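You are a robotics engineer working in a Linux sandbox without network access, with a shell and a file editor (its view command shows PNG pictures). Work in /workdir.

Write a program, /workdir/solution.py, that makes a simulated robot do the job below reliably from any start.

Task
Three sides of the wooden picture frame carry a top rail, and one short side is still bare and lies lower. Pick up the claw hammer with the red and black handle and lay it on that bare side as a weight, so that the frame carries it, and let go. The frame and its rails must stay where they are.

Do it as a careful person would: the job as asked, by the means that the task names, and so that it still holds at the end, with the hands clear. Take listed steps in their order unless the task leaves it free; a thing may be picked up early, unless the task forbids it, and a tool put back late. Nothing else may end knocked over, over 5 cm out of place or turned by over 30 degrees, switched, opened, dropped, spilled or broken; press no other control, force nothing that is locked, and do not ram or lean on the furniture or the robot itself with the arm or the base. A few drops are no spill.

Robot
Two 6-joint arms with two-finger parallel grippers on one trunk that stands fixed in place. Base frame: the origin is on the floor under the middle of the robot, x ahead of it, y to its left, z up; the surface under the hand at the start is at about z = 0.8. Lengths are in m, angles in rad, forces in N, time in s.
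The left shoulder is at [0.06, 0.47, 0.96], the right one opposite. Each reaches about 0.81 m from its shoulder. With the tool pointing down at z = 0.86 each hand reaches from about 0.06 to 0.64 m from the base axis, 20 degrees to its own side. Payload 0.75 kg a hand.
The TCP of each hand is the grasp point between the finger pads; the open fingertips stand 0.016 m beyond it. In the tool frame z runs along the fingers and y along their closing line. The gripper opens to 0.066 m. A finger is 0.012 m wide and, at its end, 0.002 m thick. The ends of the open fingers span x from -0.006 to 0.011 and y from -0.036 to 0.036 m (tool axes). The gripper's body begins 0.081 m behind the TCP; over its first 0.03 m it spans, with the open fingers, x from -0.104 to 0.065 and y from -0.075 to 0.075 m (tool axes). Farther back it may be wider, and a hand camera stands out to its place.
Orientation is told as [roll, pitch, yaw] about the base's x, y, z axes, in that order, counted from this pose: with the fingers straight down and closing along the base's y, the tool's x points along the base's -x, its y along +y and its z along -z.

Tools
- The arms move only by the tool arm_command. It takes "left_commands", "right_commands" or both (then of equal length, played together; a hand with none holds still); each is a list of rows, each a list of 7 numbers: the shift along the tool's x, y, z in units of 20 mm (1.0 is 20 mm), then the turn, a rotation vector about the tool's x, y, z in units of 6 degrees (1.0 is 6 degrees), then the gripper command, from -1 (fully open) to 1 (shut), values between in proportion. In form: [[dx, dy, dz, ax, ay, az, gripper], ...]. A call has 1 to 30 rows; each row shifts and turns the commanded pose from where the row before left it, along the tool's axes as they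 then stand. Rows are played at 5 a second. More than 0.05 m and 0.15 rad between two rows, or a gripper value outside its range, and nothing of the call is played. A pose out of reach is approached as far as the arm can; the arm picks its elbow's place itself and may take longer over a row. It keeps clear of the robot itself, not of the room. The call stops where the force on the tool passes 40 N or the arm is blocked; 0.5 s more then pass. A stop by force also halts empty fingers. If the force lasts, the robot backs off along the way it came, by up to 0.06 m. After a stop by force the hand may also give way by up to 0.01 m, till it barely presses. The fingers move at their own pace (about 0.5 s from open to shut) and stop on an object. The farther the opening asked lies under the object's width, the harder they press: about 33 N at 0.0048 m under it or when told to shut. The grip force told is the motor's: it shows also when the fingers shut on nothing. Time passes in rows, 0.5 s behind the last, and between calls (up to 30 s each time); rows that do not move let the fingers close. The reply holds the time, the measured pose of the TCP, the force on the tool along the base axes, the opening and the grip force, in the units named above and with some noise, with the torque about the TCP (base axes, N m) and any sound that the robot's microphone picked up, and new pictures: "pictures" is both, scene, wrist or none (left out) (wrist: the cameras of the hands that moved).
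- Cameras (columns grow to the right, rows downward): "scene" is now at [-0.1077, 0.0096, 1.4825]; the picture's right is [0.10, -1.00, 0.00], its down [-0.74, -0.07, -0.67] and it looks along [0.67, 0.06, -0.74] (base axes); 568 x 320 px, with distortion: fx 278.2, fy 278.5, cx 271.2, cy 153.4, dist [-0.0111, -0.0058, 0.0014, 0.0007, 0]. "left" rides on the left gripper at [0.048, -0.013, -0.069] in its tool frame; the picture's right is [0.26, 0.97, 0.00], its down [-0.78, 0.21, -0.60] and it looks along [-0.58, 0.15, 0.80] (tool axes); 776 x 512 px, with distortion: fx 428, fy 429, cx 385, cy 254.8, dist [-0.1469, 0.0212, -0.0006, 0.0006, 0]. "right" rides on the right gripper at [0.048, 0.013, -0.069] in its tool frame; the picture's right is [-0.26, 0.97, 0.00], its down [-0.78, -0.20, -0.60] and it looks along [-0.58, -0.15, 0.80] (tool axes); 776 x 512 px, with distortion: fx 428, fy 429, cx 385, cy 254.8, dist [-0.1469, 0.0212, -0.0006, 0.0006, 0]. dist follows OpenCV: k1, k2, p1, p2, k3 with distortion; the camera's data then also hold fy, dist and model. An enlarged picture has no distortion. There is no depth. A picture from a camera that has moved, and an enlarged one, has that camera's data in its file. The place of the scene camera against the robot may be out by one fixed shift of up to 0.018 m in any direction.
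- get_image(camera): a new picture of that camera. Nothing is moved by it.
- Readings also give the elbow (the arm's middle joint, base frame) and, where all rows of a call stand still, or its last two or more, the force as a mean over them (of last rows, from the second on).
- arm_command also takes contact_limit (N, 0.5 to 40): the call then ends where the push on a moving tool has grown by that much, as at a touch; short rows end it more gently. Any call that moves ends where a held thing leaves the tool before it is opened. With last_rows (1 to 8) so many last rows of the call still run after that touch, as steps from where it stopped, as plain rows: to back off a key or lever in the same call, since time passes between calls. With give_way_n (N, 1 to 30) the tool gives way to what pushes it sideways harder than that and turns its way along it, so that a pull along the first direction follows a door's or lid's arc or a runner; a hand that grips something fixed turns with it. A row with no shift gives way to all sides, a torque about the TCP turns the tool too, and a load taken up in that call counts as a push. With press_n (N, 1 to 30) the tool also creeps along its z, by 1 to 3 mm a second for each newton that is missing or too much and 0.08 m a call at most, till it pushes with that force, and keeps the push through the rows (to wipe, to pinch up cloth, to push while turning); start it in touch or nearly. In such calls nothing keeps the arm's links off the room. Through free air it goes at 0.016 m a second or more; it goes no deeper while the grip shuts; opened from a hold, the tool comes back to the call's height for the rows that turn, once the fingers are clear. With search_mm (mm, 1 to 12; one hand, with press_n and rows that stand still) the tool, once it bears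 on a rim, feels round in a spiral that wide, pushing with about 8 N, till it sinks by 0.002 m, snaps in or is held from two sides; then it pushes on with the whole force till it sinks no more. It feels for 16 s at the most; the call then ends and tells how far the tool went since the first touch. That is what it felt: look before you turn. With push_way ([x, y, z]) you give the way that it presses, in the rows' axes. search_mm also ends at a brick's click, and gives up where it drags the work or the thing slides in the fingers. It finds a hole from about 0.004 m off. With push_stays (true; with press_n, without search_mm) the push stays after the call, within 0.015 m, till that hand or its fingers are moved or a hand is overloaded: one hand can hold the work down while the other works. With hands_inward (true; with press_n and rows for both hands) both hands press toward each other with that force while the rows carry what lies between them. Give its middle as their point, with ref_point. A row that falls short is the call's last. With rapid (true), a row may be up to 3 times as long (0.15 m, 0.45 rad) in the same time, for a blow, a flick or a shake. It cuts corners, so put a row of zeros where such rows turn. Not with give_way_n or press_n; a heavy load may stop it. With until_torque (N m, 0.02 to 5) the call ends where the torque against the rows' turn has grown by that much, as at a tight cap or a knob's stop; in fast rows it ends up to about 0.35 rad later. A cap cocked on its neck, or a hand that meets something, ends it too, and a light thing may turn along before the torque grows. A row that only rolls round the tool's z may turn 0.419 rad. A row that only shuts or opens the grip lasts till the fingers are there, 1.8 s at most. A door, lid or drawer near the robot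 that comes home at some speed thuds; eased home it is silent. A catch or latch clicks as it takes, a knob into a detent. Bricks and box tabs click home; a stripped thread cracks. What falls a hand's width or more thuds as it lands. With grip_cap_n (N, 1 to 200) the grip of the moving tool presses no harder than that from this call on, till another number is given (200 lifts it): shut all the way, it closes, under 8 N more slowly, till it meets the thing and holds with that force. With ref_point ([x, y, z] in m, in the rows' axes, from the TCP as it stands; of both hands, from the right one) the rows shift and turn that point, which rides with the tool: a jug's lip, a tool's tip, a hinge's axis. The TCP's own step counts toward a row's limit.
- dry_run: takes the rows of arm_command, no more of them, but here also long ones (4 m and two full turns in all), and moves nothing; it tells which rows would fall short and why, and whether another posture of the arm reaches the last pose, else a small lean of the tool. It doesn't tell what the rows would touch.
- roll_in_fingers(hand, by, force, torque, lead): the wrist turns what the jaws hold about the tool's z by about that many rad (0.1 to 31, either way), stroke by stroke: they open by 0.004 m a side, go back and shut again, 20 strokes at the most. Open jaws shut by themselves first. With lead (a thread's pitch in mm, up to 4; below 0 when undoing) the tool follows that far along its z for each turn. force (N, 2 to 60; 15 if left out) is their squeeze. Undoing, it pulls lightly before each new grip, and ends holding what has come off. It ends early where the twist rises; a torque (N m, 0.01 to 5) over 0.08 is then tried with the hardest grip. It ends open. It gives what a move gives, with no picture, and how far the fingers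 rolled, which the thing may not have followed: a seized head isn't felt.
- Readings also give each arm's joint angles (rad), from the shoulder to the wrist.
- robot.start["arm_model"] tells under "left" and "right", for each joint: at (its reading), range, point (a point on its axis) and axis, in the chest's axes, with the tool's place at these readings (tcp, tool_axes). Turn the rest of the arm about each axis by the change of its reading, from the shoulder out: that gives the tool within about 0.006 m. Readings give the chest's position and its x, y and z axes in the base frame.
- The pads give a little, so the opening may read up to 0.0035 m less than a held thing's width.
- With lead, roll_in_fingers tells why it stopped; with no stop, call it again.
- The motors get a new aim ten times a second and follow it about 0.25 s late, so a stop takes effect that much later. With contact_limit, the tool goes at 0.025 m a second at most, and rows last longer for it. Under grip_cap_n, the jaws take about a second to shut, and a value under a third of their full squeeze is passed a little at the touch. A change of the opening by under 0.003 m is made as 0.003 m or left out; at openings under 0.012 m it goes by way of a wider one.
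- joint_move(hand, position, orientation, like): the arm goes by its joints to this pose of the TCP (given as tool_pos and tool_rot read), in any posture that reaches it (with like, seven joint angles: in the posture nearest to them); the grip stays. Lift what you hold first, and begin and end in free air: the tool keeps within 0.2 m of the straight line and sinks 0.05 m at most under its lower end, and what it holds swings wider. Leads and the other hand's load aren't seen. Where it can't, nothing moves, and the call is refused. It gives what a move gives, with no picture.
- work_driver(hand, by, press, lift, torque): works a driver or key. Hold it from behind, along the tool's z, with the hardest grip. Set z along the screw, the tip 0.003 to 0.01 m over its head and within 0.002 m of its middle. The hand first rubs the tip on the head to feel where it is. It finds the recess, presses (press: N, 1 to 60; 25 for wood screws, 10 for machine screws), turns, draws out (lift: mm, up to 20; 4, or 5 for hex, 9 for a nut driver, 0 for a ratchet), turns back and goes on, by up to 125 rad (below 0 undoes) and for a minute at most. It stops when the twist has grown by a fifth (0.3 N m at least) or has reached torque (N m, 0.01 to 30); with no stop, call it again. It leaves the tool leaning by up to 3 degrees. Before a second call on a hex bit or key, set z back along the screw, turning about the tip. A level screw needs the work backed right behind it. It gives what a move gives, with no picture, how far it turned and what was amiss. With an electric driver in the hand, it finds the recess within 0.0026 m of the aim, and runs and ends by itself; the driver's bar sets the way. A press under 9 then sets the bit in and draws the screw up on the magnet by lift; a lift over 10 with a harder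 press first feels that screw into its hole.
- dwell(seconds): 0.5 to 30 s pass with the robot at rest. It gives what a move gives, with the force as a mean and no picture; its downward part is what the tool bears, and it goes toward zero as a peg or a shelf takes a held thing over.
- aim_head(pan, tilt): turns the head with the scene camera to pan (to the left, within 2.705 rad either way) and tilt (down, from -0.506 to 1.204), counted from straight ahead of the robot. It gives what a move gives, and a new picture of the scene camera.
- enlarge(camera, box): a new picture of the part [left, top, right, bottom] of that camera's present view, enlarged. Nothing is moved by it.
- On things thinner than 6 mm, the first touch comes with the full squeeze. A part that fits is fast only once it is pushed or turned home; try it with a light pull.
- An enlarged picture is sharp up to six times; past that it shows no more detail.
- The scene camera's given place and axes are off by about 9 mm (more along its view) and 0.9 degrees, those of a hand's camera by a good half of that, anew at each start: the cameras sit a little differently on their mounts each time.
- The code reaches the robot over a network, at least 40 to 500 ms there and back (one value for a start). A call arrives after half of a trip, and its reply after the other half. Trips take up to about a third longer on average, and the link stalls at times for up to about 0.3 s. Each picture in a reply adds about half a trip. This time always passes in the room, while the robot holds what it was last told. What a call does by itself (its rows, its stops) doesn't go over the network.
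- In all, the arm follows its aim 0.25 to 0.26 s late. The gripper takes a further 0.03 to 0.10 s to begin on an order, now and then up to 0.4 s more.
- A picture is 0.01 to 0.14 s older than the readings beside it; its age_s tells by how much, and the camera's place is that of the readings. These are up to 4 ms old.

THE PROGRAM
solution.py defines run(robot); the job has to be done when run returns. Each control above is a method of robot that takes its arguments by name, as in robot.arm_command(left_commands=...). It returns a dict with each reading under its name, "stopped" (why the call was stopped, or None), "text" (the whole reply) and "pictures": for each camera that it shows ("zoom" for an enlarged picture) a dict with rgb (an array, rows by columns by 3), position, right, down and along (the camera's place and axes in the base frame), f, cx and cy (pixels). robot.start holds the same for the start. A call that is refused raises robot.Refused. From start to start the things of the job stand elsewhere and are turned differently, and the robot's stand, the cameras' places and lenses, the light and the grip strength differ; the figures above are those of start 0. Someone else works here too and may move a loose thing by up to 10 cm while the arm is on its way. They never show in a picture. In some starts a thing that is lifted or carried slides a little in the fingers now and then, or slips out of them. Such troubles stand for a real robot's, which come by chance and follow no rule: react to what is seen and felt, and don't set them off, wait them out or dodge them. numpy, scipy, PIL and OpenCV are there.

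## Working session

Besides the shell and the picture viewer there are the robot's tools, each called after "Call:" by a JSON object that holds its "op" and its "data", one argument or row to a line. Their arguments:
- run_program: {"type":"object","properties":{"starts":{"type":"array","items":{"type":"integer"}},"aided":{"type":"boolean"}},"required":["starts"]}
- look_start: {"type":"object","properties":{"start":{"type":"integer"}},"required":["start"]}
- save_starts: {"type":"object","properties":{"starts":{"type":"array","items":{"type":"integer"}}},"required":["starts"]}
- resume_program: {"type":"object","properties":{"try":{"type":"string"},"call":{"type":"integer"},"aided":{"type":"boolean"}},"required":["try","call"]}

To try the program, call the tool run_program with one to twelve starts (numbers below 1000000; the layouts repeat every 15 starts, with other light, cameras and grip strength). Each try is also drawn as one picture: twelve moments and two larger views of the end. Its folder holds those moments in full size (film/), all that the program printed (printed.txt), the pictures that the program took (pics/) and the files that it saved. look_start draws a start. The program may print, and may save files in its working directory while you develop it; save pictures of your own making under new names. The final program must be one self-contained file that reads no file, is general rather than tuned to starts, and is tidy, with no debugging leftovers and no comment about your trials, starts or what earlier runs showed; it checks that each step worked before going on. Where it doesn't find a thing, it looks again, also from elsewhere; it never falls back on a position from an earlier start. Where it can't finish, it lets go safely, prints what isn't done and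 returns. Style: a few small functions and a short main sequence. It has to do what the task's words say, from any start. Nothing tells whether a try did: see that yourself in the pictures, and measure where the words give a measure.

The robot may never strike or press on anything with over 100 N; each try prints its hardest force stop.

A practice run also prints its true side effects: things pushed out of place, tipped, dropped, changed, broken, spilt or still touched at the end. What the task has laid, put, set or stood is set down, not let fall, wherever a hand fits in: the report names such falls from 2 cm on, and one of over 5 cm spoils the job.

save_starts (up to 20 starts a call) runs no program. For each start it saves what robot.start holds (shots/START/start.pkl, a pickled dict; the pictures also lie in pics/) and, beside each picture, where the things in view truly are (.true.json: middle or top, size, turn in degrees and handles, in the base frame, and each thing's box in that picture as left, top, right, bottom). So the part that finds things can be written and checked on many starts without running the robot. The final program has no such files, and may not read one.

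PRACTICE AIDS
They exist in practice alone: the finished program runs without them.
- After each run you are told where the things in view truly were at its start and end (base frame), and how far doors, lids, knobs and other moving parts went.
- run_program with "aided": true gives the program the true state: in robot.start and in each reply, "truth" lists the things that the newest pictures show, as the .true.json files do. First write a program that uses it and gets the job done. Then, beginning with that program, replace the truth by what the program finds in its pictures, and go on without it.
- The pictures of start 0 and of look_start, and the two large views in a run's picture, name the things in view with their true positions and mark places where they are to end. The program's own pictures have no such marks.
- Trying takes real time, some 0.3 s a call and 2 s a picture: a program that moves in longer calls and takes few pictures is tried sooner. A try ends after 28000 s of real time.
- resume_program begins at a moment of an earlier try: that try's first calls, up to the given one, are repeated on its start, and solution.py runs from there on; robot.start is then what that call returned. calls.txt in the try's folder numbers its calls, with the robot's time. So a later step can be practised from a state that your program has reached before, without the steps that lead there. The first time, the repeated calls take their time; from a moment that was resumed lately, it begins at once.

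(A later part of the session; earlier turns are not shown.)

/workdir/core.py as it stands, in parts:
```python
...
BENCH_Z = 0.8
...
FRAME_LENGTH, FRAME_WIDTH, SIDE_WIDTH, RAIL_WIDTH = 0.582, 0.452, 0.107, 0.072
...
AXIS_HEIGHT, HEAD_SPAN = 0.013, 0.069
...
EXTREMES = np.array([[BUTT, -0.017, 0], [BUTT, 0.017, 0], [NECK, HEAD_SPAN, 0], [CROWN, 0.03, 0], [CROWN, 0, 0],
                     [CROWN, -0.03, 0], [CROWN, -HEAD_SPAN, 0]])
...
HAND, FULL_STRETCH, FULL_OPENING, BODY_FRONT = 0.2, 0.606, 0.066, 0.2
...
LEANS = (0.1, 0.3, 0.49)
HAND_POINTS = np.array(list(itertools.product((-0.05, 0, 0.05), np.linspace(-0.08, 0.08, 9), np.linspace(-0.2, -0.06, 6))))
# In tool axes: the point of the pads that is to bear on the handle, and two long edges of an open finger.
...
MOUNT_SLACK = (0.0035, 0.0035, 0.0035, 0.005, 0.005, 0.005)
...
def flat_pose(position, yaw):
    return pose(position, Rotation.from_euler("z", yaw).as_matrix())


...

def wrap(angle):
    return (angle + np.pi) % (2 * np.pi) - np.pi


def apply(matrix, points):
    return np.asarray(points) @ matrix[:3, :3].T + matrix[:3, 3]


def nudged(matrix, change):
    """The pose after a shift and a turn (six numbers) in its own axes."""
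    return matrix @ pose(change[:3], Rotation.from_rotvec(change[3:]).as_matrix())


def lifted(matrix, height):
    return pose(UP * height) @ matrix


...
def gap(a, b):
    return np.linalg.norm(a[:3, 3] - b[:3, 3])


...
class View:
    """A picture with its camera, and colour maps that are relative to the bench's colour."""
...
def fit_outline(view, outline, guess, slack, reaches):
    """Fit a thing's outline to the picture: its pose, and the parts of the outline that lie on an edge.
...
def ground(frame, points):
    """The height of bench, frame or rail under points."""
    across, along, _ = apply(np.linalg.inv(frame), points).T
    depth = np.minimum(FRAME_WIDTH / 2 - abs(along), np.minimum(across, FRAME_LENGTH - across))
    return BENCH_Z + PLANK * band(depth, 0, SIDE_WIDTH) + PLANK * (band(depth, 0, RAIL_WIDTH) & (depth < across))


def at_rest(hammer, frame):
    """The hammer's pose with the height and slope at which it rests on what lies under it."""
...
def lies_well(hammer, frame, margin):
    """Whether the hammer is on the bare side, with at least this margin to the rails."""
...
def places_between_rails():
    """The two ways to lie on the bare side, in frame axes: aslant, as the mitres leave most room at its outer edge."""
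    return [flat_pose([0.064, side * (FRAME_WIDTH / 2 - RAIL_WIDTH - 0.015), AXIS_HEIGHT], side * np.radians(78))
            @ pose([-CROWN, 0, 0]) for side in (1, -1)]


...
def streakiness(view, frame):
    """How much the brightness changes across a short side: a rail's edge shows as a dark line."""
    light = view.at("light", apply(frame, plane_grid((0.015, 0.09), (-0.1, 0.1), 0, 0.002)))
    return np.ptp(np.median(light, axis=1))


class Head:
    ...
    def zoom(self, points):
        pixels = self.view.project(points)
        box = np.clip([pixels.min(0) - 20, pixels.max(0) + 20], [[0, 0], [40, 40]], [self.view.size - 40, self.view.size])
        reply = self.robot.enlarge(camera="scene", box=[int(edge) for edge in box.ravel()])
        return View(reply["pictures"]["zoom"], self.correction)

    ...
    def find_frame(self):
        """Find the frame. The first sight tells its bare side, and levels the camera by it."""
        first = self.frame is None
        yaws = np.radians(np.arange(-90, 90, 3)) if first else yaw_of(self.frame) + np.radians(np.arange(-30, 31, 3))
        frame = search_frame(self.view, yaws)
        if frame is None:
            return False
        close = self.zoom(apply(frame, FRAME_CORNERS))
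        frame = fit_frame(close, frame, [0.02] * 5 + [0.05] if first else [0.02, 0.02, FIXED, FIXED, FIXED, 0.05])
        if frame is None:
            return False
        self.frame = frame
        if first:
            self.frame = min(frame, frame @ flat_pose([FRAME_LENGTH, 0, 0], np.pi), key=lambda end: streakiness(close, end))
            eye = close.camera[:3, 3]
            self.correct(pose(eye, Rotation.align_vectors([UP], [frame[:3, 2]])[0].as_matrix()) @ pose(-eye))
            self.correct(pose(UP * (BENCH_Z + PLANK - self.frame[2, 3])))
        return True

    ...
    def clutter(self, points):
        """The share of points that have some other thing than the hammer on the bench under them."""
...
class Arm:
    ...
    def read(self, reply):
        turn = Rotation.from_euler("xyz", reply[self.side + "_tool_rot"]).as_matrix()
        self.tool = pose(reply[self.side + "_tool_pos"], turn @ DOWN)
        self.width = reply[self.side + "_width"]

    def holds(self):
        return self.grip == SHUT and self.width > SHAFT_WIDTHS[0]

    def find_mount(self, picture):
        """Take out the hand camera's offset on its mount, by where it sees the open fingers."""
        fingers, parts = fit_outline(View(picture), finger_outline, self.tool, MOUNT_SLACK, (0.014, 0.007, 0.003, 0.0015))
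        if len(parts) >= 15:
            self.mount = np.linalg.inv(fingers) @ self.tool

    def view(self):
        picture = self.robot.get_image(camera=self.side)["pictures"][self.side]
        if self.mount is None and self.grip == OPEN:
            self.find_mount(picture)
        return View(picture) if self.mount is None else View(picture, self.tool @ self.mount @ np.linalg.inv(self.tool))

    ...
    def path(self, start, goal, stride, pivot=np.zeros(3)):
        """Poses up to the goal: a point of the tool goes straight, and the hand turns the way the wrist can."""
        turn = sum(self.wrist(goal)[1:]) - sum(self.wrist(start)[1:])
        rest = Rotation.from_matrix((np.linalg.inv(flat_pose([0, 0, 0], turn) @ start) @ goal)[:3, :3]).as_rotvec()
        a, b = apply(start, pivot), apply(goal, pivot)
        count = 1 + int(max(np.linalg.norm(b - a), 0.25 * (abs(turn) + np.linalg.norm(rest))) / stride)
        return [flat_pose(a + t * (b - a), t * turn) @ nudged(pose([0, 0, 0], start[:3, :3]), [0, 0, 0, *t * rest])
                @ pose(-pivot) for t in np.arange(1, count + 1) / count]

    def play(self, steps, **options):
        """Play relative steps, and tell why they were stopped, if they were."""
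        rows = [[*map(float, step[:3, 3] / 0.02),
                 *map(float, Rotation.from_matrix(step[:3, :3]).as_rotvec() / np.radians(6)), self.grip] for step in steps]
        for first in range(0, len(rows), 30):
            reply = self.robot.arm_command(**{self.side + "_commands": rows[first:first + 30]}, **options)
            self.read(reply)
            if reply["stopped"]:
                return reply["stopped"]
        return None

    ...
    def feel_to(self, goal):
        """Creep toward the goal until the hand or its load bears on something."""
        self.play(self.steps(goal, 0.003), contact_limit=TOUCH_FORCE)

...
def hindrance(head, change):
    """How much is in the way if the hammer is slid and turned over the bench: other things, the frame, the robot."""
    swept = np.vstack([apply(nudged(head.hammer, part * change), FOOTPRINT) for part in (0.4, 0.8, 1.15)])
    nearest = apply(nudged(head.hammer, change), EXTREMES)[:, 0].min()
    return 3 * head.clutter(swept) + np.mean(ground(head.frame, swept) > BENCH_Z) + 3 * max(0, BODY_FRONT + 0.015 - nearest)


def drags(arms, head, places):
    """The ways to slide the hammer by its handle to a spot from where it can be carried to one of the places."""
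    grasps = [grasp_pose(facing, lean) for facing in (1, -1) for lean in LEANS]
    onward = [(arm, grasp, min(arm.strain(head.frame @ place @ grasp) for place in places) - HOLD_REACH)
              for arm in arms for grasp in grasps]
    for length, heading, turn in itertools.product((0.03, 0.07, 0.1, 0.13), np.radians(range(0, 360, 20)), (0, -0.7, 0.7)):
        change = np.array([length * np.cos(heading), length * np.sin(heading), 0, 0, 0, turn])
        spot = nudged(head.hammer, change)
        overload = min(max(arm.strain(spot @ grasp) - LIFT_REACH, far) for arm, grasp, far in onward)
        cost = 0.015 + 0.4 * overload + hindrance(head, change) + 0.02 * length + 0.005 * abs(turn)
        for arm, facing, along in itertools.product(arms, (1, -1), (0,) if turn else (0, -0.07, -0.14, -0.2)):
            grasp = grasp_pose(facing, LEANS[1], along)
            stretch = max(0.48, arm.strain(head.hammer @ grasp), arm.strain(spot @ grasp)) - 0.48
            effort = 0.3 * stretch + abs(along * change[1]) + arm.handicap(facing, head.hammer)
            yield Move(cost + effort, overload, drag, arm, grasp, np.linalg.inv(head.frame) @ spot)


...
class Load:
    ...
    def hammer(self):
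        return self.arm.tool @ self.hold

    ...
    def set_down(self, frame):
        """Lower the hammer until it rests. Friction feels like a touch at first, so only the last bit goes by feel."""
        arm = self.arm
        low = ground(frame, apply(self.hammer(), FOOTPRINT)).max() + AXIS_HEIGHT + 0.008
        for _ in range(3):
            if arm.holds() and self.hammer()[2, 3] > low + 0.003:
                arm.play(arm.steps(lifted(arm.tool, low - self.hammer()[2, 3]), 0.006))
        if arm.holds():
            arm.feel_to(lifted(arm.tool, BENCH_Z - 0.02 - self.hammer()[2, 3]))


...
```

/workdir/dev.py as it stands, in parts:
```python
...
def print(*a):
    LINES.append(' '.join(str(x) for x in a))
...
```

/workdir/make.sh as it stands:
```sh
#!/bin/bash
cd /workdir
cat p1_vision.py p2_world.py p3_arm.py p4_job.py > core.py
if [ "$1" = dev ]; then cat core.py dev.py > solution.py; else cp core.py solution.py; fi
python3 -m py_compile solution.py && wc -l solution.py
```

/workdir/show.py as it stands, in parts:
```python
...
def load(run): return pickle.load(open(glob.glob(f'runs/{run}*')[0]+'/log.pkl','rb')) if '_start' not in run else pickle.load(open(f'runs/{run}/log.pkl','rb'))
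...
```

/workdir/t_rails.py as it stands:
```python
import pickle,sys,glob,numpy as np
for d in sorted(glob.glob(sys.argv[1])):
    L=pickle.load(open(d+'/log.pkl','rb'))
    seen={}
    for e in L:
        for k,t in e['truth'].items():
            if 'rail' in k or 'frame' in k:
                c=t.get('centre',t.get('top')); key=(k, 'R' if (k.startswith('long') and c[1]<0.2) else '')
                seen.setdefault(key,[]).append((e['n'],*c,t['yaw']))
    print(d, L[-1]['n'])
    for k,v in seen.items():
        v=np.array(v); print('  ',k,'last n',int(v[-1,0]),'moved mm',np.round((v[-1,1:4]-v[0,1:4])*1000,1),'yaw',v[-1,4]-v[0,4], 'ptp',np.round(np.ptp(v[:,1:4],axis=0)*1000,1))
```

View /workdir/runs/017_start1/film.png

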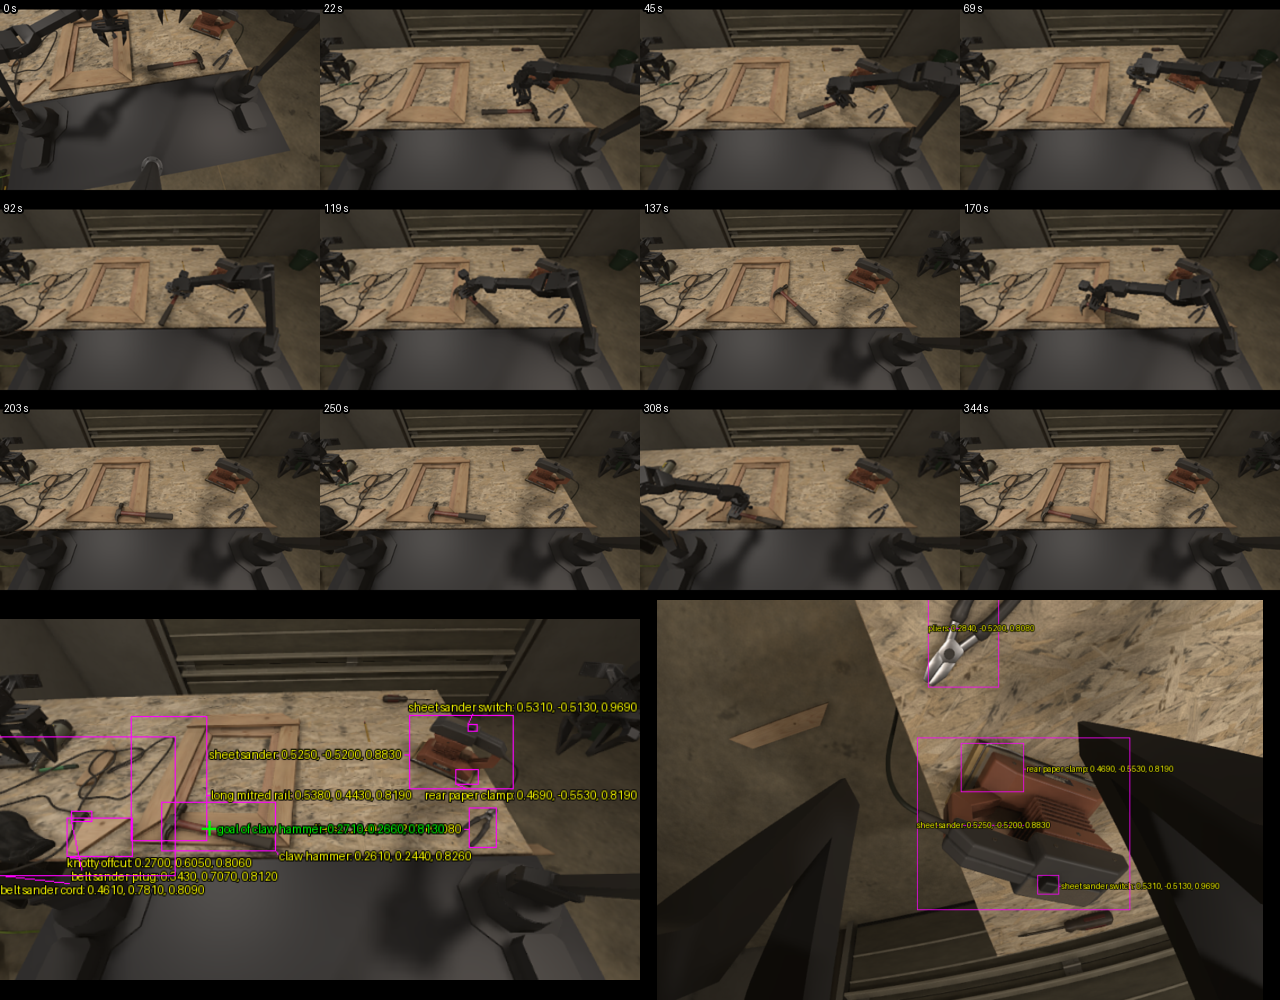

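```bash
cd /workdir && python3 t_rails.py 'runs/01[3456]_*' | grep -v "moved mm \[0. 0. 0.\] yaw 0.0" | cut -c1-150; for s in 1 6; do tail -1 runs/017_start$s/trace.txt; done; python3 - <<'E'
import pickle
L=pickle.load(open('/workdir/runs/017_start1/log.pkl','rb'))
for k,t in L[-1]['truth'].items():
    if any(w in k for w in ('rail','frame','hammer')): print(k,t)
E
```

```text
runs/013_start0 157
   ('frame front side', '') last n 157 moved mm [ 0. -1.  0.] yaw 0.0 ptp [0. 1. 0.]
   ('long mitred rail', 'R') last n 157 moved mm [1. 0. 0.] yaw 0.0 ptp [1. 0. 0.]
runs/013_start3 187
runs/013_start5 170
   ('frame front side', '') last n 170 moved mm [ 0. -1.  0.] yaw 0.0 ptp [1. 1. 0.]
runs/013_start6 137
runs/014_start1 152
runs/014_start2 79
runs/014_start5 289
   ('long mitred rail', 'R') last n 289 moved mm [ 4. -1.  0.] yaw 0.0 ptp [4. 1. 0.]
runs/014_start6 146
runs/014_start7 183
runs/014_start9 159
runs/015_start0 153
   ('frame front side', '') last n 153 moved mm [ 0. -1.  0.] yaw 0.0 ptp [0. 1. 0.]
   ('long mitred rail', 'R') last n 153 moved mm [ 0. -1.  0.] yaw 0.0 ptp [0. 1. 0.]
runs/015_start10 231
   ('short mitred rail', '') last n 231 moved mm [1. 1. 0.] yaw 1.0 ptp [1. 1. 0.]
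runs/015_start11 244
   ('frame front side', '') last n 244 moved mm [ 0. -1.  0.] yaw 0.0 ptp [1. 1. 0.]
   ('long mitred rail', 'R') last n 235 moved mm [2. 5. 0.] yaw -1.0 ptp [2. 5. 0.]
runs/015_start12 155
runs/015_start13 118
runs/015_start14 410
runs/015_start7 228
   ('frame front side', '') last n 228 moved mm [1. 0. 0.] yaw 0.0 ptp [1. 0. 0.]
runs/015_start8 244
runs/016_start11 149
   ('long mitred rail', 'R') last n 140 moved mm [ 0. -2.  0.] yaw 1.0 ptp [0. 2. 0.]
runs/016_start14 208
   ('frame front side', '') last n 208 moved mm [ 1. -1.  0.] yaw 0.0 ptp [1. 1. 0.]
runs/016_start8 205
   ('long mitred rail', 'R') last n 168 moved mm [-2.  1.  0.] yaw 0.0 ptp [2. 1. 0.]
FINAL (53 65 13 y78.0 p0.0) clear [16.3 44.8 78.  31.6 17.6 23.9 32. ] TRUE (286 330 826 y76.0 p0.0) tilt 1 z[0.811, 0.841]
FINAL (58 66 13 y77.0 p0.0) clear [16.5 45.3 72.2 26.  17.2 23.9 32.7] TRUE (292 330 826 y75.0 p0.0) tilt 1 z[0.811, 0.841]
claw hammer {'name': 'claw hammer', 'centre': [0.261, 0.244, 0.826], 'size': [0.326, 0.132, 0.028], 'yaw': 76.0, 'tilt': 1, 'foot_top_z': [0.811, 0.841]}
frame front side {'name': 'frame front side', 'top': [0.271, 0.266, 0.813], 'size': [0.452, 0.08], 'yaw': -92.0}
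long mitred rail {'name': 'long mitred rail', 'centre': [0.538, 0.443, 0.819], 'size': [0.582, 0.072, 0.013], 'yaw': 177.0, 'tilt': 0, 'foot_top_z': [0.813, 0.826]}
picture frame {'name': 'picture frame', 'centre': [0.526, 0.255, 0.806], 'size': [0.476, 0.6, 0.013], 'yaw': -90.0, 'tilt': 0, 'foot_top_z': [0.8, 0.813]}
short mitred rail {'name': 'short mitred rail', 'centre': [0.781, 0.244, 0.832], 'size': [0.452, 0.072, 0.013], 'yaw': -90.0, 'tilt': 0, 'foot_top_z': [0.826, 0.839]}
```

```bash
cd /workdir && cat > t_rail2.py <<'E'
import pickle,sys,glob,numpy as np
for d in sys.argv[1:]:
    L=pickle.load(open(d+'/log.pkl','rb')); last=None; ln=0
    print(d)
    for e in L:
        t=e['truth'].get('long mitred rail')
        if t and t['centre'][1]<0.2:
            v=(t['centre'],t['yaw'])
            if v!=last: print('  between',ln,'and',e['n'],v)
            last=v; ln=e['n']
E
python3 t_rail2.py runs/014_start5 runs/015_start11 runs/016_start11 runs/016_start8 runs/013_start0; grep -E "^plan|^Look" runs/014_start5/trace.txt | cut -c1-100
```

```text
runs/014_start5
  between 0 and 3 ([0.563, 0.015, 0.819], -2.0)
  between 64 and 264 ([0.567, 0.014, 0.819], -2.0)
runs/015_start11
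  between 0 and 7 ([0.513, 0.015, 0.819], -2.0)
  between 7 and 219 ([0.515, 0.02, 0.819], -3.0)
runs/016_start11
  between 0 and 7 ([0.513, 0.015, 0.819], -2.0)
  between 7 and 122 ([0.513, 0.013, 0.819], -1.0)
runs/016_start8
  between 0 and 10 ([0.513, 0.015, 0.819], -2.0)
  between 10 and 144 ([0.511, 0.016, 0.819], -2.0)
runs/013_start0
  between 0 and 3 ([0.563, 0.015, 0.819], -2.0)
  between 80 and 134 ([0.564, 0.015, 0.819], -2.0)
plan carry right facing 1 lean 0.49 along -0.00 to (326 78 834 y82.9 p0.0) strain 0.440 0.521 over -
Looking again: the hammer has slid in the fingers.
plan carry right facing 1 lean 0.49 along -0.00 to (325 78 834 y82.9 p-0.0) strain 0.476 0.521 over 
Looking again: the hammer has slid in the fingers.
plan carry left facing -1 lean 0.49 along 0.00 to (326 78 834 y82.9 p0.0) strain 0.481 0.440 over 0.
Looking again: the fingers didn't come down astride the handle.
plan carry left facing -1 lean 0.49 along 0.00 to (325 78 834 y82.9 p-0.0) strain 0.481 0.440 over 0
Looking again: the hammer has slid in the fingers.
plan carry left facing -1 lean 0.49 along 0.00 to (325 78 834 y82.9 p0.0) strain 0.490 0.440 over 0.
Looking again: the hammer has slid in the fingers.
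plan carry left facing -1 lean 0.30 along 0.00 to (337 281 826 y75.9 p-0.0) strain 0.440 0.440 over 
Looking again: the hammer has slid in the fingers.
plan carry left facing -1 lean 0.30 along 0.00 to (337 281 826 y75.9 p0.0) strain 0.440 0.440 over -
```

```bash
cd /workdir && cat > t_rel.py <<'E'
import re,glob,sys
rows=[]
for f in sorted(glob.glob('runs/01[4-9]_*/trace.txt')):
    L=[l for l in open(f) if l.strip().startswith('#')]
    for a,b in zip(L,L[1:]):
        wa=float(re.search(r' w([\d.]+)',a).group(1)); wb=float(re.search(r' w([\d.]+)',b).group(1))
        ma=re.search(r'TRUE \((\S+) (\S+) (\S+) .*tilt (\d+) z\[([\d.]+)',a); mb=re.search(r'TRUE \((\S+) (\S+) (\S+) .*tilt (\d+) z\[([\d.]+)',b)
        if 12<wa<38 and wb>wa+10 and ma and mb and ' CL ' in a:
            rows.append((int(ma.group(3))-int(mb.group(3)), round((float(ma.group(5))-float(mb.group(5)))*1000), ma.group(4), mb.group(4), f[5:-10], a.split()[0], re.search(r'row (\d+)',a).group(1) if 'STOP' in a else '-'))
print(len(rows)); print(sorted(r[0] for r in rows))
for r in sorted(rows)[-8:]: print(r)
E
python3 t_rel.py; python3 -m pyflakes core.py; awk 'length>120{print FILENAME": "FNR": "length}' p[1-4]_*.py
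```

```text
67
[-3, -2, -2, -2, -1, -1, -1, 0, 0, 0, 0, 0, 0, 0, 0, 0, 0, 0, 0, 0, 0, 0, 0, 0, 0, 0, 0, 0, 0, 0, 0, 0, 0, 0, 0, 0, 0, 1, 1, 1, 1, 1, 1, 1, 1, 1, 2, 2, 2, 2, 2, 3, 3, 3, 3, 4, 5, 5, 6, 7, 8, 8, 8, 9, 9, 14, 14]
(7, 1, '2', '1', '015_start8', '#237', '4')
(8, 3, '2', '1', '015_start11', '#237', '4')
(8, 5, '1', '1', '014_start9', '#152', '4')
(8, 6, '1', '1', '015_start7', '#221', '4')
(9, 2, '3', '1', '017_start14', '#199', '5')
(9, 3, '2', '1', '015_start14', '#403', '5')
(14, -5, '15', '4', '016_start14', '#89', '10')
(14, 12, '3', '6', '017_start8', '#94', '7')
p1_vision.py: 40: 123
p2_world.py: 95: 122
p2_world.py: 116: 124
p3_arm.py: 25: 122
p3_arm.py: 72: 123
p4_job.py: 39: 124
p4_job.py: 47: 123
python3.13: No module named pyflakes
```

```bash
cd /workdir && python3 - <<'E'
def sub(f, a, b):
    s=open(f).read(); assert s.count(a)==1,(f,a); open(f,'w').write(s.replace(a,b))
sub('p1_vision.py',"HAND_POINTS = np.array(list(itertools.product((-0.05, 0, 0.05), np.linspace(-0.08, 0.08, 9), np.linspace(-0.2, -0.06, 6))))",
"HAND_POINTS = np.mgrid[-0.05:0.05:3j, -0.08:0.08:9j, -0.2:-0.06:6j].reshape(3, -1).T")
sub('p2_world.py',"""        box = np.clip([pixels.min(0) - 20, pixels.max(0) + 20], [[0, 0], [40, 40]], [self.view.size - 40, self.view.size])
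""","""        size = self.view.size
        box = np.clip([pixels.min(0) - 20, pixels.max(0) + 20], [[0, 0], [40, 40]], [size - 40, size])
""")
sub('p2_world.py',"""            self.frame = min(frame, frame @ flat_pose([FRAME_LENGTH, 0, 0], np.pi), key=lambda end: streakiness(close, end))
""","""            ends = frame, frame @ flat_pose([FRAME_LENGTH, 0, 0], np.pi)
            self.frame = min(ends, key=lambda end: streakiness(close, end))
""")
sub('p2_world.py',"[0.064, side * (FRAME_WIDTH / 2 - RAIL_WIDTH - 0.015), AXIS_HEIGHT]","[0.061, side * (FRAME_WIDTH / 2 - RAIL_WIDTH - 0.017), AXIS_HEIGHT]")
sub('p3_arm.py',"""        fingers, parts = fit_outline(View(picture), finger_outline, self.tool, MOUNT_SLACK, (0.014, 0.007, 0.003, 0.0015))
""","""        reaches = (0.014, 0.007, 0.003, 0.0015)
        fingers, parts = fit_outline(View(picture), finger_outline, self.tool, MOUNT_SLACK, reaches)
""")
sub('p3_arm.py',"""        rows = [[*map(float, step[:3, 3] / 0.02),
                 *map(float, Rotation.from_matrix(step[:3, :3]).as_rotvec() / np.radians(6)), self.grip] for step in steps]
""","""        rows = [np.r_[step[:3, 3] / 0.02, rotation_vector(step) / np.radians(6), self.grip].tolist() for step in steps]
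""")
sub('p3_arm.py',"""        rest = Rotation.from_matrix((np.linalg.inv(flat_pose([0, 0, 0], turn) @ start) @ goal)[:3, :3]).as_rotvec()
""","""        rest = rotation_vector(np.linalg.inv(flat_pose([0, 0, 0], turn) @ start) @ goal)
""")
sub('p1_vision.py',"""def wrap(angle):""","""def rotation_vector(matrix):
    return Rotation.from_matrix(matrix[:3, :3]).as_rotvec()


def wrap(angle):""")
sub('p4_job.py',"""    nearest = apply(nudged(head.hammer, change), EXTREMES)[:, 0].min()
    return 3 * head.clutter(swept) + np.mean(ground(head.frame, swept) > BENCH_Z) + 3 * max(0, BODY_FRONT + 0.015 - nearest)
""","""    too_near = max(0, BODY_FRONT + 0.015 - apply(nudged(head.hammer, change), EXTREMES)[:, 0].min())
    return 3 * head.clutter(swept) + np.mean(ground(head.frame, swept) > BENCH_Z) + 3 * too_near
""")
sub('p4_job.py',"""    for length, heading, turn in itertools.product((0.03, 0.07, 0.1, 0.13), np.radians(range(0, 360, 20)), (0, -0.7, 0.7)):
""","""    headings = np.radians(range(0, 360, 20))
    for length, heading, turn in itertools.product((0.03, 0.07, 0.1, 0.13), headings, (0, -0.7, 0.7)):
""")
sub('p4_job.py',"""        if arm.holds():
            arm.feel_to(lifted(arm.tool, BENCH_Z - 0.02 - self.hammer()[2, 3]))
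""","""        for _ in range(2):
            if arm.holds():
                arm.feel_to(lifted(arm.tool, BENCH_Z - 0.02 - self.hammer()[2, 3]))
            if gap(self.hammer(), at_rest(self.hammer(), frame)) < 0.006:
                break
""")
E
./make.sh dev; awk 'length>120{print FILENAME": "FNR": "length}' p[1-4]_*.py
python3 - <<'E'
import ast,re
s=open('/workdir/core.py').read(); t=ast.parse(s)
names=[n.name for n in ast.walk(t) if isinstance(n,(ast.FunctionDef,ast.ClassDef))]+[x.id for n in t.body if isinstance(n,ast.Assign) for tg in n.targets for x in ast.walk(tg) if isinstance(x,ast.Name)]
print([n for n in names if len(re.findall(r'\b'+n+r'\b',s))<2])
import sys; sys.path.insert(0,'/workdir'); import core, numpy as np, itertools
old=np.array(list(itertools.product((-0.05, 0, 0.05), np.linspace(-0.08, 0.08, 9), np.linspace(-0.2, -0.06, 6))))
print(np.abs(old-core.HAND_POINTS).max())
for p in core.places_between_rails(): print(p[:3,3], core.lies_well(p,np.eye(4),0.015))
E
```

```text
907 solution.py
['run']
0.0
[0.04582245 0.06559523 0.013     ] True
[ 0.04582245 -0.06559523  0.013     ] True
```

Call:
{"op": "run_program", "data": {
  "starts": [100,101,102,103,104,105,106,107]
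}}

```text
start 100: the program ran to its end; ended at 175 s after 137 calls; force stops 0; side effects: none; picture: runs/018_start100/film.png
truly, at the start (base frame, m): claw hammer middle [0.475, -0.124, 0.813], turned -3.0 degrees; frame front side top [0.271, 0.216, 0.813], turned -92.0 degrees; rear paper clamp middle [0.469, -0.603, 0.819], turned to -0.0 degrees (shut 0.0, open 70.0); sheet sander middle [0.525, -0.57, 0.883], turned 52.0 degrees; long mitred rail middle [0.513, 0.015, 0.819], turned -2.0 degrees; front paper clamp middle [0.581, -0.46, 0.819], turned to -0.0 degrees (shut 0.0, open 70.0); picture frame middle [0.526, 0.205, 0.806], turned -90.0 degrees
truly, at the end (base frame, m): claw hammer middle [0.259, 0.194, 0.826], turned 76.0 degrees; frame front side top [0.271, 0.216, 0.813], turned -92.0 degrees; sheet sander switch middle [0.531, -0.563, 0.969], slid to 0.0 (shut 0.0, open 0.01); pliers middle [0.284, -0.57, 0.808], turned -52.0 degrees; knotty offcut middle [0.27, 0.555, 0.806], turned -89.0 degrees; belt sander plug middle [0.343, 0.657, 0.812], turned 162.0 degrees; rear paper clamp middle [0.469, -0.603, 0.819], turned to -0.0 degrees (shut 0.0, open 70.0); sheet sander middle [0.525, -0.57, 0.883], turned 52.0 degrees; belt sander cord middle [0.46, 0.731, 0.809]; black dust bag middle [0.266, 0.842, 0.819]; long mitred rail middle [0.538, 0.393, 0.819], turned 177.0 degrees; front paper clamp middle [0.581, -0.46, 0.819], turned to -0.0 degrees (shut 0.0, open 70.0)
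truly, parts that move: rear paper clamp turns from 0 (shut) to 70 (open) degrees: -0 at the start, -0 to -0 on the way, -0 at the end; front paper clamp turns from 0 (shut) to 70 (open) degrees: -0 at the start, -0 to -0 on the way, -0 at the end; sheet sander switch slides from 0 (shut) to 10 (open) mm: 0 at the start, 0 to 0 on the way, 0 at the end
plan drag right facing 1 lean 0.30 along -0.14 to (477 -162 813 y-2.8 p-0.0) strain 0.469 0.440 over -0.022
plan carry right facing 1 lean 0.49 along -0.00 to (281 81 834 y82.9 p-0.0) strain 0.452 0.504 over -0.018
plan carry left facing -1 lean 0.10 along 0.00 to (289 283 826 y75.9 p-0.0) strain 0.440 0.440 over -0.030
Done: the hammer lies on the frame's bare side.

start 101: the program ran to its end; ended at 454 s after 292 calls; force stops 0; side effects: none; picture: runs/018_start101/film.png
truly, at the start (base frame, m): claw hammer middle [0.513, -0.171, 0.813], turned 6.0 degrees; frame front side top [0.271, 0.216, 0.813], turned -92.0 degrees; picture frame middle [0.526, 0.205, 0.806], turned -90.0 degrees; long mitred rail middle [0.538, 0.393, 0.819], turned 177.0 degrees; long mitred rail middle [0.513, 0.015, 0.819], turned -2.0 degrees; short mitred rail middle [0.781, 0.194, 0.832], turned -90.0 degrees; knotty offcut middle [0.27, 0.555, 0.806], turned -89.0 degrees
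truly, at the end (base frame, m): claw hammer middle [0.26, 0.192, 0.826], turned 76.0 degrees; frame front side top [0.271, 0.216, 0.813], turned -92.0 degrees; sheet sander switch middle [0.531, -0.563, 0.969], slid to 0.0 (shut 0.0, open 0.01); pliers middle [0.284, -0.57, 0.808], turned -52.0 degrees; knotty offcut middle [0.27, 0.555, 0.806], turned -89.0 degrees; belt sander plug middle [0.343, 0.657, 0.812], turned 162.0 degrees; rear paper clamp middle [0.469, -0.603, 0.819], turned to -0.0 degrees (shut 0.0, open 70.0); sheet sander middle [0.525, -0.57, 0.883], turned 52.0 degrees; belt sander cord middle [0.46, 0.731, 0.809]; black dust bag middle [0.266, 0.842, 0.819]; long mitred rail middle [0.538, 0.393, 0.819], turned 177.0 degrees; front paper clamp middle [0.581, -0.46, 0.819], turned to -0.0 degrees (shut 0.0, open 70.0)
truly, parts that move: sheet sander switch slides from 0 (shut) to 10 (open) mm: 0 at the start, 0 to 0 on the way, 0 at the end; rear paper clamp turns from 0 (shut) to 70 (open) degrees: -0 at the start, -0 to -0 on the way, -0 at the end; front paper clamp turns from 0 (shut) to 70 (open) degrees: -0 at the start, -0 to -0 on the way, -0 at the end
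plan drag right facing 1 lean 0.30 along -0.14 to (475 -183 813 y6.4 p-0.0) strain 0.446 0.440 over -0.030
plan carry right facing 1 lean 0.49 along -0.00 to (275 78 834 y82.8 p0.0) strain 0.440 0.498 over -0.030
Looking again: the hammer has slid in the fingers.
plan carry right facing 1 lean 0.49 along -0.00 to (275 78 834 y82.8 p0.0) strain 0.449 0.498 over -0.021
Looking again: the hammer has slid in the fingers.
plan carry right facing 1 lean 0.49 along -0.00 to (275 78 834 y82.8 p-0.0) strain 0.457 0.498 over -0.003
Looking again: the hammer slipped out of the fingers.
plan carry right facing 1 lean 0.49 along -0.00 to (275 78 834 y82.8 p-0.0) strain 0.455 0.498 over 0.005
Looking again: the hammer slipped out of the fingers.
plan carry right facing 1 lean 0.49 along -0.00 to (275 78 834 y82.8 p-0.0) strain 0.444 0.498 over 0.004
Looking again: the hammer has slid in the fingers.
plan carry right facing 1 lean 0.49 along -0.00 to (275 78 834 y82.9 p-0.0) strain 0.455 0.498 over 0.025
Looking again: the hammer slipped out of the fingers.
plan carry right facing 1 lean 0.49 along -0.00 to (275 78 834 y82.8 p0.0) strain 0.451 0.498 over 0.031
plan carry left facing -1 lean 0.30 along 0.00 to (284 280 826 y75.8 p0.0) strain 0.440 0.440 over -0.030
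Looking again: the hammer slipped out of the fingers.
plan carry left facing 1 lean 0.30 along -0.00 to (283 279 826 y75.9 p-0.0) strain 0.440 0.440 over -0.030
Done: the hammer lies on the frame's bare side.

start 102: the program ran to its end; ended at 365 s after 236 calls; force stops 0; side effects: none; picture: runs/018_start102/film.png
truly, at the start (base frame, m): claw hammer middle [0.448, -0.161, 0.813], turned 4.0 degrees; frame front side top [0.271, 0.216, 0.813], turned -92.0 degrees; picture frame middle [0.526, 0.205, 0.806], turned -90.0 degrees; long mitred rail middle [0.513, 0.015, 0.819], turned -2.0 degrees; long mitred rail middle [0.538, 0.393, 0.819], turned 177.0 degrees; short mitred rail middle [0.781, 0.194, 0.832], turned -90.0 degrees; knotty offcut middle [0.27, 0.555, 0.806], turned -89.0 degrees
truly, at the end (base frame, m): claw hammer middle [0.256, 0.193, 0.826], turned 75.0 degrees; frame front side top [0.271, 0.216, 0.813], turned -92.0 degrees; sheet sander switch middle [0.531, -0.563, 0.969], slid to 0.0 (shut 0.0, open 0.01); pliers middle [0.284, -0.57, 0.808], turned -52.0 degrees; knotty offcut middle [0.27, 0.555, 0.806], turned -89.0 degrees; belt sander plug middle [0.343, 0.657, 0.812], turned 162.0 degrees; rear paper clamp middle [0.469, -0.603, 0.819], turned to -0.0 degrees (shut 0.0, open 70.0); sheet sander middle [0.525, -0.57, 0.883], turned 52.0 degrees; belt sander cord middle [0.46, 0.731, 0.809]; black dust bag middle [0.266, 0.842, 0.819]; long mitred rail middle [0.538, 0.393, 0.819], turned 177.0 degrees; front paper clamp middle [0.581, -0.46, 0.819], turned to -0.0 degrees (shut 0.0, open 70.0)
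truly, parts that move: sheet sander switch slides from 0 (shut) to 10 (open) mm: 0 at the start, 0 to 0 on the way, 0 at the end; rear paper clamp turns from 0 (shut) to 70 (open) degrees: -0 at the start, -0 to -0 on the way, -0 at the end; front paper clamp turns from 0 (shut) to 70 (open) degrees: -0 at the start, -0 to -0 on the way, -0 at the end
plan drag right facing 1 lean 0.30 along -0.07 to (473 -158 813 y5.3 p-0.0) strain 0.468 0.440 over -0.030
plan carry right facing 1 lean 0.49 along -0.00 to (274 83 834 y83.7 p-0.0) strain 0.445 0.503 over -0.025
Looking again: the hammer slipped out of the fingers.
plan carry right facing 1 lean 0.49 along -0.00 to (274 84 834 y83.6 p0.0) strain 0.448 0.503 over -0.012
plan carry left facing -1 lean 0.30 along 0.00 to (280 285 826 y76.7 p0.0) strain 0.440 0.440 over -0.030
Looking again: the hammer slipped out of the fingers.
plan carry left facing -1 lean 0.30 along 0.00 to (280 285 826 y76.6 p0.0) strain 0.440 0.440 over -0.020
Looking again: the hammer has slid in the fingers.
plan carry left facing -1 lean 0.30 along 0.00 to (280 285 826 y76.6 p0.0) strain 0.440 0.440 over -0.010
Looking again: the hammer has slid in the fingers.
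plan carry left facing 1 lean 0.10 along -0.00 to (280 285 826 y76.6 p-0.0) strain 0.462 0.440 over -0.004
Done: the hammer lies on the frame's bare side.

start 103: the program ran to its end; ended at 128 s after 110 calls; force stops 0; side effects: none; picture: runs/018_start103/film.png
truly, at the start (base frame, m): claw hammer middle [0.479, -0.292, 0.813], turned -91.0 degrees; frame front side top [0.271, 0.166, 0.813], turned -92.0 degrees; long mitred rail middle [0.513, -0.035, 0.819], turned -2.0 degrees; picture frame middle [0.526, 0.155, 0.806], turned -90.0 degrees; front paper clamp middle [0.581, -0.51, 0.819], turned to -0.0 degrees (shut 0.0, open 70.0); sheet sander switch middle [0.531, -0.613, 0.969], slid to 0.0 (shut 0.0, open 0.01); sheet sander middle [0.525, -0.62, 0.883], turned 52.0 degrees; pliers middle [0.284, -0.62, 0.808], turned -52.0 degrees; long mitred rail middle [0.538, 0.343, 0.819], turned 177.0 degrees; pencil middle [0.722, -0.35, 0.804], turned -90.0 degrees; rear paper clamp middle [0.469, -0.653, 0.819], turned to -0.0 degrees (shut 0.0, open 70.0)
truly, at the end (base frame, m): claw hammer middle [0.268, 0.187, 0.826], turned -80.0 degrees; frame front side top [0.271, 0.166, 0.813], turned -92.0 degrees; sheet sander switch middle [0.531, -0.613, 0.969], slid to 0.0 (shut 0.0, open 0.01); knotty offcut middle [0.27, 0.505, 0.806], turned -89.0 degrees; pliers middle [0.284, -0.62, 0.808], turned -52.0 degrees; belt sander plug middle [0.343, 0.607, 0.812], turned 162.0 degrees; sheet sander middle [0.525, -0.62, 0.883], turned 52.0 degrees; rear paper clamp middle [0.469, -0.653, 0.819], turned to -0.0 degrees (shut 0.0, open 70.0); belt sander cord middle [0.46, 0.681, 0.809]; black dust bag middle [0.266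, 0.792, 0.819]; front paper clamp middle [0.581, -0.51, 0.819], turned to -0.0 degrees (shut 0.0, open 70.0); plain offcut middle [0.583, 0.652, 0.807], turned 176.0 degrees; long mitred rail middle [0.538, 0.343, 0.819], turned 177.0 degrees
truly, parts that move: front paper clamp turns from 0 (shut) to 70 (open) degrees: -0 at the start, -0 to -0 on the way, -0 at the end; sheet sander switch slides from 0 (shut) to 10 (open) mm: 0 at the start, 0 to 0 on the way, 0 at the end; rear paper clamp turns from 0 (shut) to 70 (open) degrees: -0 at the start, -0 to -0 on the way, -0 at the end
plan carry right facing -1 lean 0.49 along 0.00 to (275 91 826 y-80.4 p-0.0) strain 0.440 0.522 over -0.030
plan carry left facing 1 lean 0.30 along -0.00 to (275 91 826 y-80.4 p0.0) strain 0.440 0.440 over -0.030
Done: the hammer lies on the frame's bare side.

start 104: the program ran to its end; ended at 224 s after 171 calls; force stops 0; side effects: none; picture: runs/018_start104/film.png
truly, at the start (base frame, m): claw hammer middle [0.494, -0.167, 0.813], turned -2.0 degrees; frame front side top [0.271, 0.216, 0.813], turned -92.0 degrees; long mitred rail middle [0.513, 0.015, 0.819], turned -2.0 degrees; picture frame middle [0.526, 0.205, 0.806], turned -90.0 degrees; front paper clamp middle [0.581, -0.46, 0.819], turned to -0.0 degrees (shut 0.0, open 70.0); long mitred rail middle [0.538, 0.393, 0.819], turned 177.0 degrees; pencil middle [0.723, -0.3, 0.804], turned -90.0 degrees; sheet sander switch middle [0.531, -0.563, 0.969], slid to 0.0 (shut 0.0, open 0.01); sheet sander middle [0.525, -0.57, 0.883], turned 52.0 degrees; pliers middle [0.285, -0.57, 0.808], turned -52.0 degrees
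truly, at the end (base frame, m): claw hammer middle [0.261, 0.191, 0.826], turned 76.0 degrees; frame front side top [0.271, 0.216, 0.813], turned -92.0 degrees; sheet sander switch middle [0.531, -0.563, 0.969], slid to 0.0 (shut 0.0, open 0.01); pliers middle [0.285, -0.57, 0.808], turned -52.0 degrees; knotty offcut middle [0.27, 0.555, 0.806], turned -89.0 degrees; belt sander plug middle [0.343, 0.658, 0.812], turned 162.0 degrees; rear paper clamp middle [0.47, -0.603, 0.819], turned to -0.0 degrees (shut 0.0, open 70.0); sheet sander middle [0.525, -0.57, 0.883], turned 52.0 degrees; belt sander cord middle [0.46, 0.731, 0.809]; black dust bag middle [0.266, 0.842, 0.819]; long mitred rail middle [0.538, 0.393, 0.819], turned 177.0 degrees; front paper clamp middle [0.581, -0.46, 0.819], turned to -0.0 degrees (shut 0.0, open 70.0)
truly, parts that move: front paper clamp turns from 0 (shut) to 70 (open) degrees: -0 at the start, -0 to -0 on the way, -0 at the end; sheet sander switch slides from 0 (shut) to 10 (open) mm: 0 at the start, 0 to 0 on the way, 0 at the end; rear paper clamp turns from 0 (shut) to 70 (open) degrees: -0 at the start, -0 to -0 on the way, -0 at the end
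plan drag right facing 1 lean 0.30 along -0.14 to (483 -176 813 y-1.2 p-0.0) strain 0.440 0.440 over -0.028
plan carry right facing 1 lean 0.49 along -0.00 to (272 77 834 y82.7 p-0.0) strain 0.448 0.496 over -0.022
plan carry left facing -1 lean 0.30 along 0.00 to (281 278 826 y75.8 p-0.0) strain 0.440 0.440 over -0.030
Looking again: the hammer slipped out of the fingers.
plan carry left facing -1 lean 0.30 along 0.00 to (281 278 826 y75.8 p-0.0) strain 0.440 0.440 over -0.020
Looking again: the hammer slipped out of the fingers.
plan carry left facing 1 lean 0.10 along -0.00 to (281 278 826 y75.7 p-0.0) strain 0.445 0.440 over -0.020
Done: the hammer lies on the frame's bare side.

start 105: the program ran to its end; ended at 187 s after 150 calls; force stops 0; side effects: none; picture: runs/018_start105/film.png
truly, at the start (base frame, m): claw hammer middle [0.38, -0.235, 0.813], turned -144.0 degrees; frame front side top [0.321, 0.216, 0.813], turned -92.0 degrees; long mitred rail middle [0.563, 0.015, 0.819], turned -2.0 degrees; picture frame middle [0.576, 0.205, 0.806], turned -90.0 degrees; sheet sander switch middle [0.581, -0.563, 0.969], slid to 0.0 (shut 0.0, open 0.01); pliers middle [0.334, -0.57, 0.808], turned -52.0 degrees; long mitred rail middle [0.588, 0.393, 0.819], turned 177.0 degrees; front paper clamp middle [0.631, -0.46, 0.819], turned to -0.0 degrees (shut 0.0, open 70.0); sheet sander middle [0.575, -0.57, 0.883], turned 52.0 degrees
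truly, at the end (base frame, m): claw hammer middle [0.32, 0.235, 0.826], turned -81.0 degrees; frame front side top [0.321, 0.216, 0.813], turned -92.0 degrees; pliers middle [0.334, -0.57, 0.808], turned -52.0 degrees; knotty offcut middle [0.32, 0.555, 0.806], turned -89.0 degrees; sheet sander switch middle [0.581, -0.563, 0.969], slid to 0.0 (shut 0.0, open 0.01); belt sander plug middle [0.393, 0.657, 0.812], turned 162.0 degrees; rear paper clamp middle [0.519, -0.603, 0.819], turned to -0.0 degrees (shut 0.0, open 70.0); sheet sander middle [0.575, -0.57, 0.883], turned 52.0 degrees; black dust bag middle [0.316, 0.842, 0.819]; belt sander cord middle [0.51, 0.731, 0.809]
truly, parts that move: sheet sander switch slides from 0 (shut) to 10 (open) mm: 0 at the start, 0 to 0 on the way, 0 at the end; front paper clamp turns from 0 (shut) to 70 (open) degrees: -0 at the start, -0 to -0 on the way, -0 at the end; rear paper clamp turns from 0 (shut) to 70 (open) degrees: -0 at the start, -0 to -0 on the way, -0 at the end
plan drag right facing -1 lean 0.30 along 0.00 to (293 -321 813 y176.6 p0.0) strain 0.537 0.440 over -0.030
plan carry right facing 1 lean 0.49 along -0.00 to (319 77 834 y82.8 p0.0) strain 0.440 0.516 over -0.030
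Looking again: the hammer slipped out of the fingers.
plan carry right facing -1 lean 0.49 along 0.00 to (342 89 839 y-89.2 p0.0) strain 0.461 0.545 over -0.009
plan carry left facing 1 lean 0.30 along -0.00 to (322 147 826 y-80.3 p-0.0) strain 0.440 0.440 over -0.030
Done: the hammer lies on the frame's bare side.

start 106: the program ran to its end; ended at 179 s after 126 calls; force stops 0; side effects: none; picture: runs/018_start106/film.png
truly, at the start (base frame, m): claw hammer middle [0.3, -0.217, 0.813], turned -89.0 degrees; frame front side top [0.271, 0.266, 0.813], turned -92.0 degrees; long mitred rail middle [0.513, 0.065, 0.819], turned -2.0 degrees; picture frame middle [0.526, 0.255, 0.806], turned -90.0 degrees; sheet sander switch middle [0.531, -0.513, 0.969], slid to 0.0 (shut 0.0, open 0.01); sheet sander middle [0.525, -0.52, 0.883], turned 52.0 degrees; pliers middle [0.284, -0.52, 0.808], turned -52.0 degrees; front paper clamp middle [0.581, -0.41, 0.819], turned to -0.0 degrees (shut 0.0, open 70.0); rear paper clamp middle [0.469, -0.553, 0.819], turned to -0.0 degrees (shut 0.0, open 70.0)
truly, at the end (base frame, m): claw hammer middle [0.255, 0.239, 0.826], turned 75.0 degrees; frame front side top [0.272, 0.265, 0.813], turned -92.0 degrees; sheet sander switch middle [0.531, -0.513, 0.969], slid to 0.0 (shut 0.0, open 0.01); pliers middle [0.284, -0.52, 0.808], turned -52.0 degrees; knotty offcut middle [0.27, 0.605, 0.806], turned -89.0 degrees; belt sander plug middle [0.343, 0.707, 0.812], turned 162.0 degrees; rear paper clamp middle [0.469, -0.553, 0.819], turned to -0.0 degrees (shut 0.0, open 70.0); sheet sander middle [0.525, -0.52, 0.883], turned 52.0 degrees; long mitred rail middle [0.539, 0.443, 0.819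], turned 177.0 degrees; belt sander cord middle [0.461, 0.781, 0.809]; front paper clamp middle [0.581, -0.41, 0.819], turned to -0.0 degrees (shut 0.0, open 70.0)
truly, parts that move: sheet sander switch slides from 0 (shut) to 10 (open) mm: 0 at the start, 0 to 0 on the way, 0 at the end; front paper clamp turns from 0 (shut) to 70 (open) degrees: -0 at the start, -0 to -0 on the way, -0 at the end; rear paper clamp turns from 0 (shut) to 70 (open) degrees: -0 at the start, -0 to -0 on the way, -0 at the end
plan carry right facing 1 lean 0.49 along -0.00 to (267 120 834 y82.1 p-0.0) strain 0.440 0.533 over -0.027
plan carry left facing -1 lean 0.30 along 0.00 to (277 322 826 y75.1 p0.0) strain 0.440 0.440 over -0.030
Done: the hammer lies on the frame's bare side.

start 107: the program ran to its end; ended at 105 s after 68 calls; force stops 0; side effects: none; picture: runs/018_start107/film.png
truly, at the start (base frame, m): claw hammer middle [0.309, -0.309, 0.813], turned -88.0 degrees; frame front side top [0.321, 0.166, 0.813], turned -92.0 degrees; sheet sander switch middle [0.581, -0.613, 0.969], slid to 0.0 (shut 0.0, open 0.01); pliers middle [0.335, -0.62, 0.808], turned -52.0 degrees; long mitred rail middle [0.563, -0.035, 0.819], turned -2.0 degrees; sheet sander middle [0.575, -0.62, 0.883], turned 52.0 degrees; rear paper clamp middle [0.52, -0.653, 0.819], turned to -0.0 degrees (shut 0.0, open 70.0); front paper clamp middle [0.631, -0.51, 0.819], turned to -0.0 degrees (shut 0.0, open 70.0); picture frame middle [0.576, 0.155, 0.806], turned -90.0 degrees
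truly, at the end (base frame, m): claw hammer middle [0.324, 0.196, 0.826], turned -81.0 degrees; frame front side top [0.321, 0.166, 0.813], turned -92.0 degrees; knotty offcut middle [0.32, 0.505, 0.806], turned -89.0 degrees; pliers middle [0.335, -0.62, 0.808], turned -52.0 degrees; belt sander plug middle [0.393, 0.608, 0.812], turned 162.0 degrees; sheet sander switch middle [0.581, -0.613, 0.969], slid to 0.0 (shut 0.0, open 0.01); black dust bag middle [0.316, 0.792, 0.819]; rear paper clamp middle [0.52, -0.653, 0.819], turned to -0.0 degrees (shut 0.0, open 70.0); belt sander cord middle [0.51, 0.681, 0.809]; sheet sander middle [0.575, -0.62, 0.883], turned 52.0 degrees
truly, parts that move: sheet sander switch slides from 0 (shut) to 10 (open) mm: 0 at the start, 0 to 0 on the way, 0 at the end; rear paper clamp turns from 0 (shut) to 70 (open) degrees: -0 at the start, -0 to -0 on the way, -0 at the end; front paper clamp turns from 0 (shut) to 70 (open) degrees: -0 at the start, -0 to -0 on the way, -0 at the end
plan carry right facing -1 lean 0.49 along 0.00 to (329 99 826 y-79.8 p-0.0) strain 0.440 0.555 over -0.005
Done: the hammer lies on the frame's bare side.
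```

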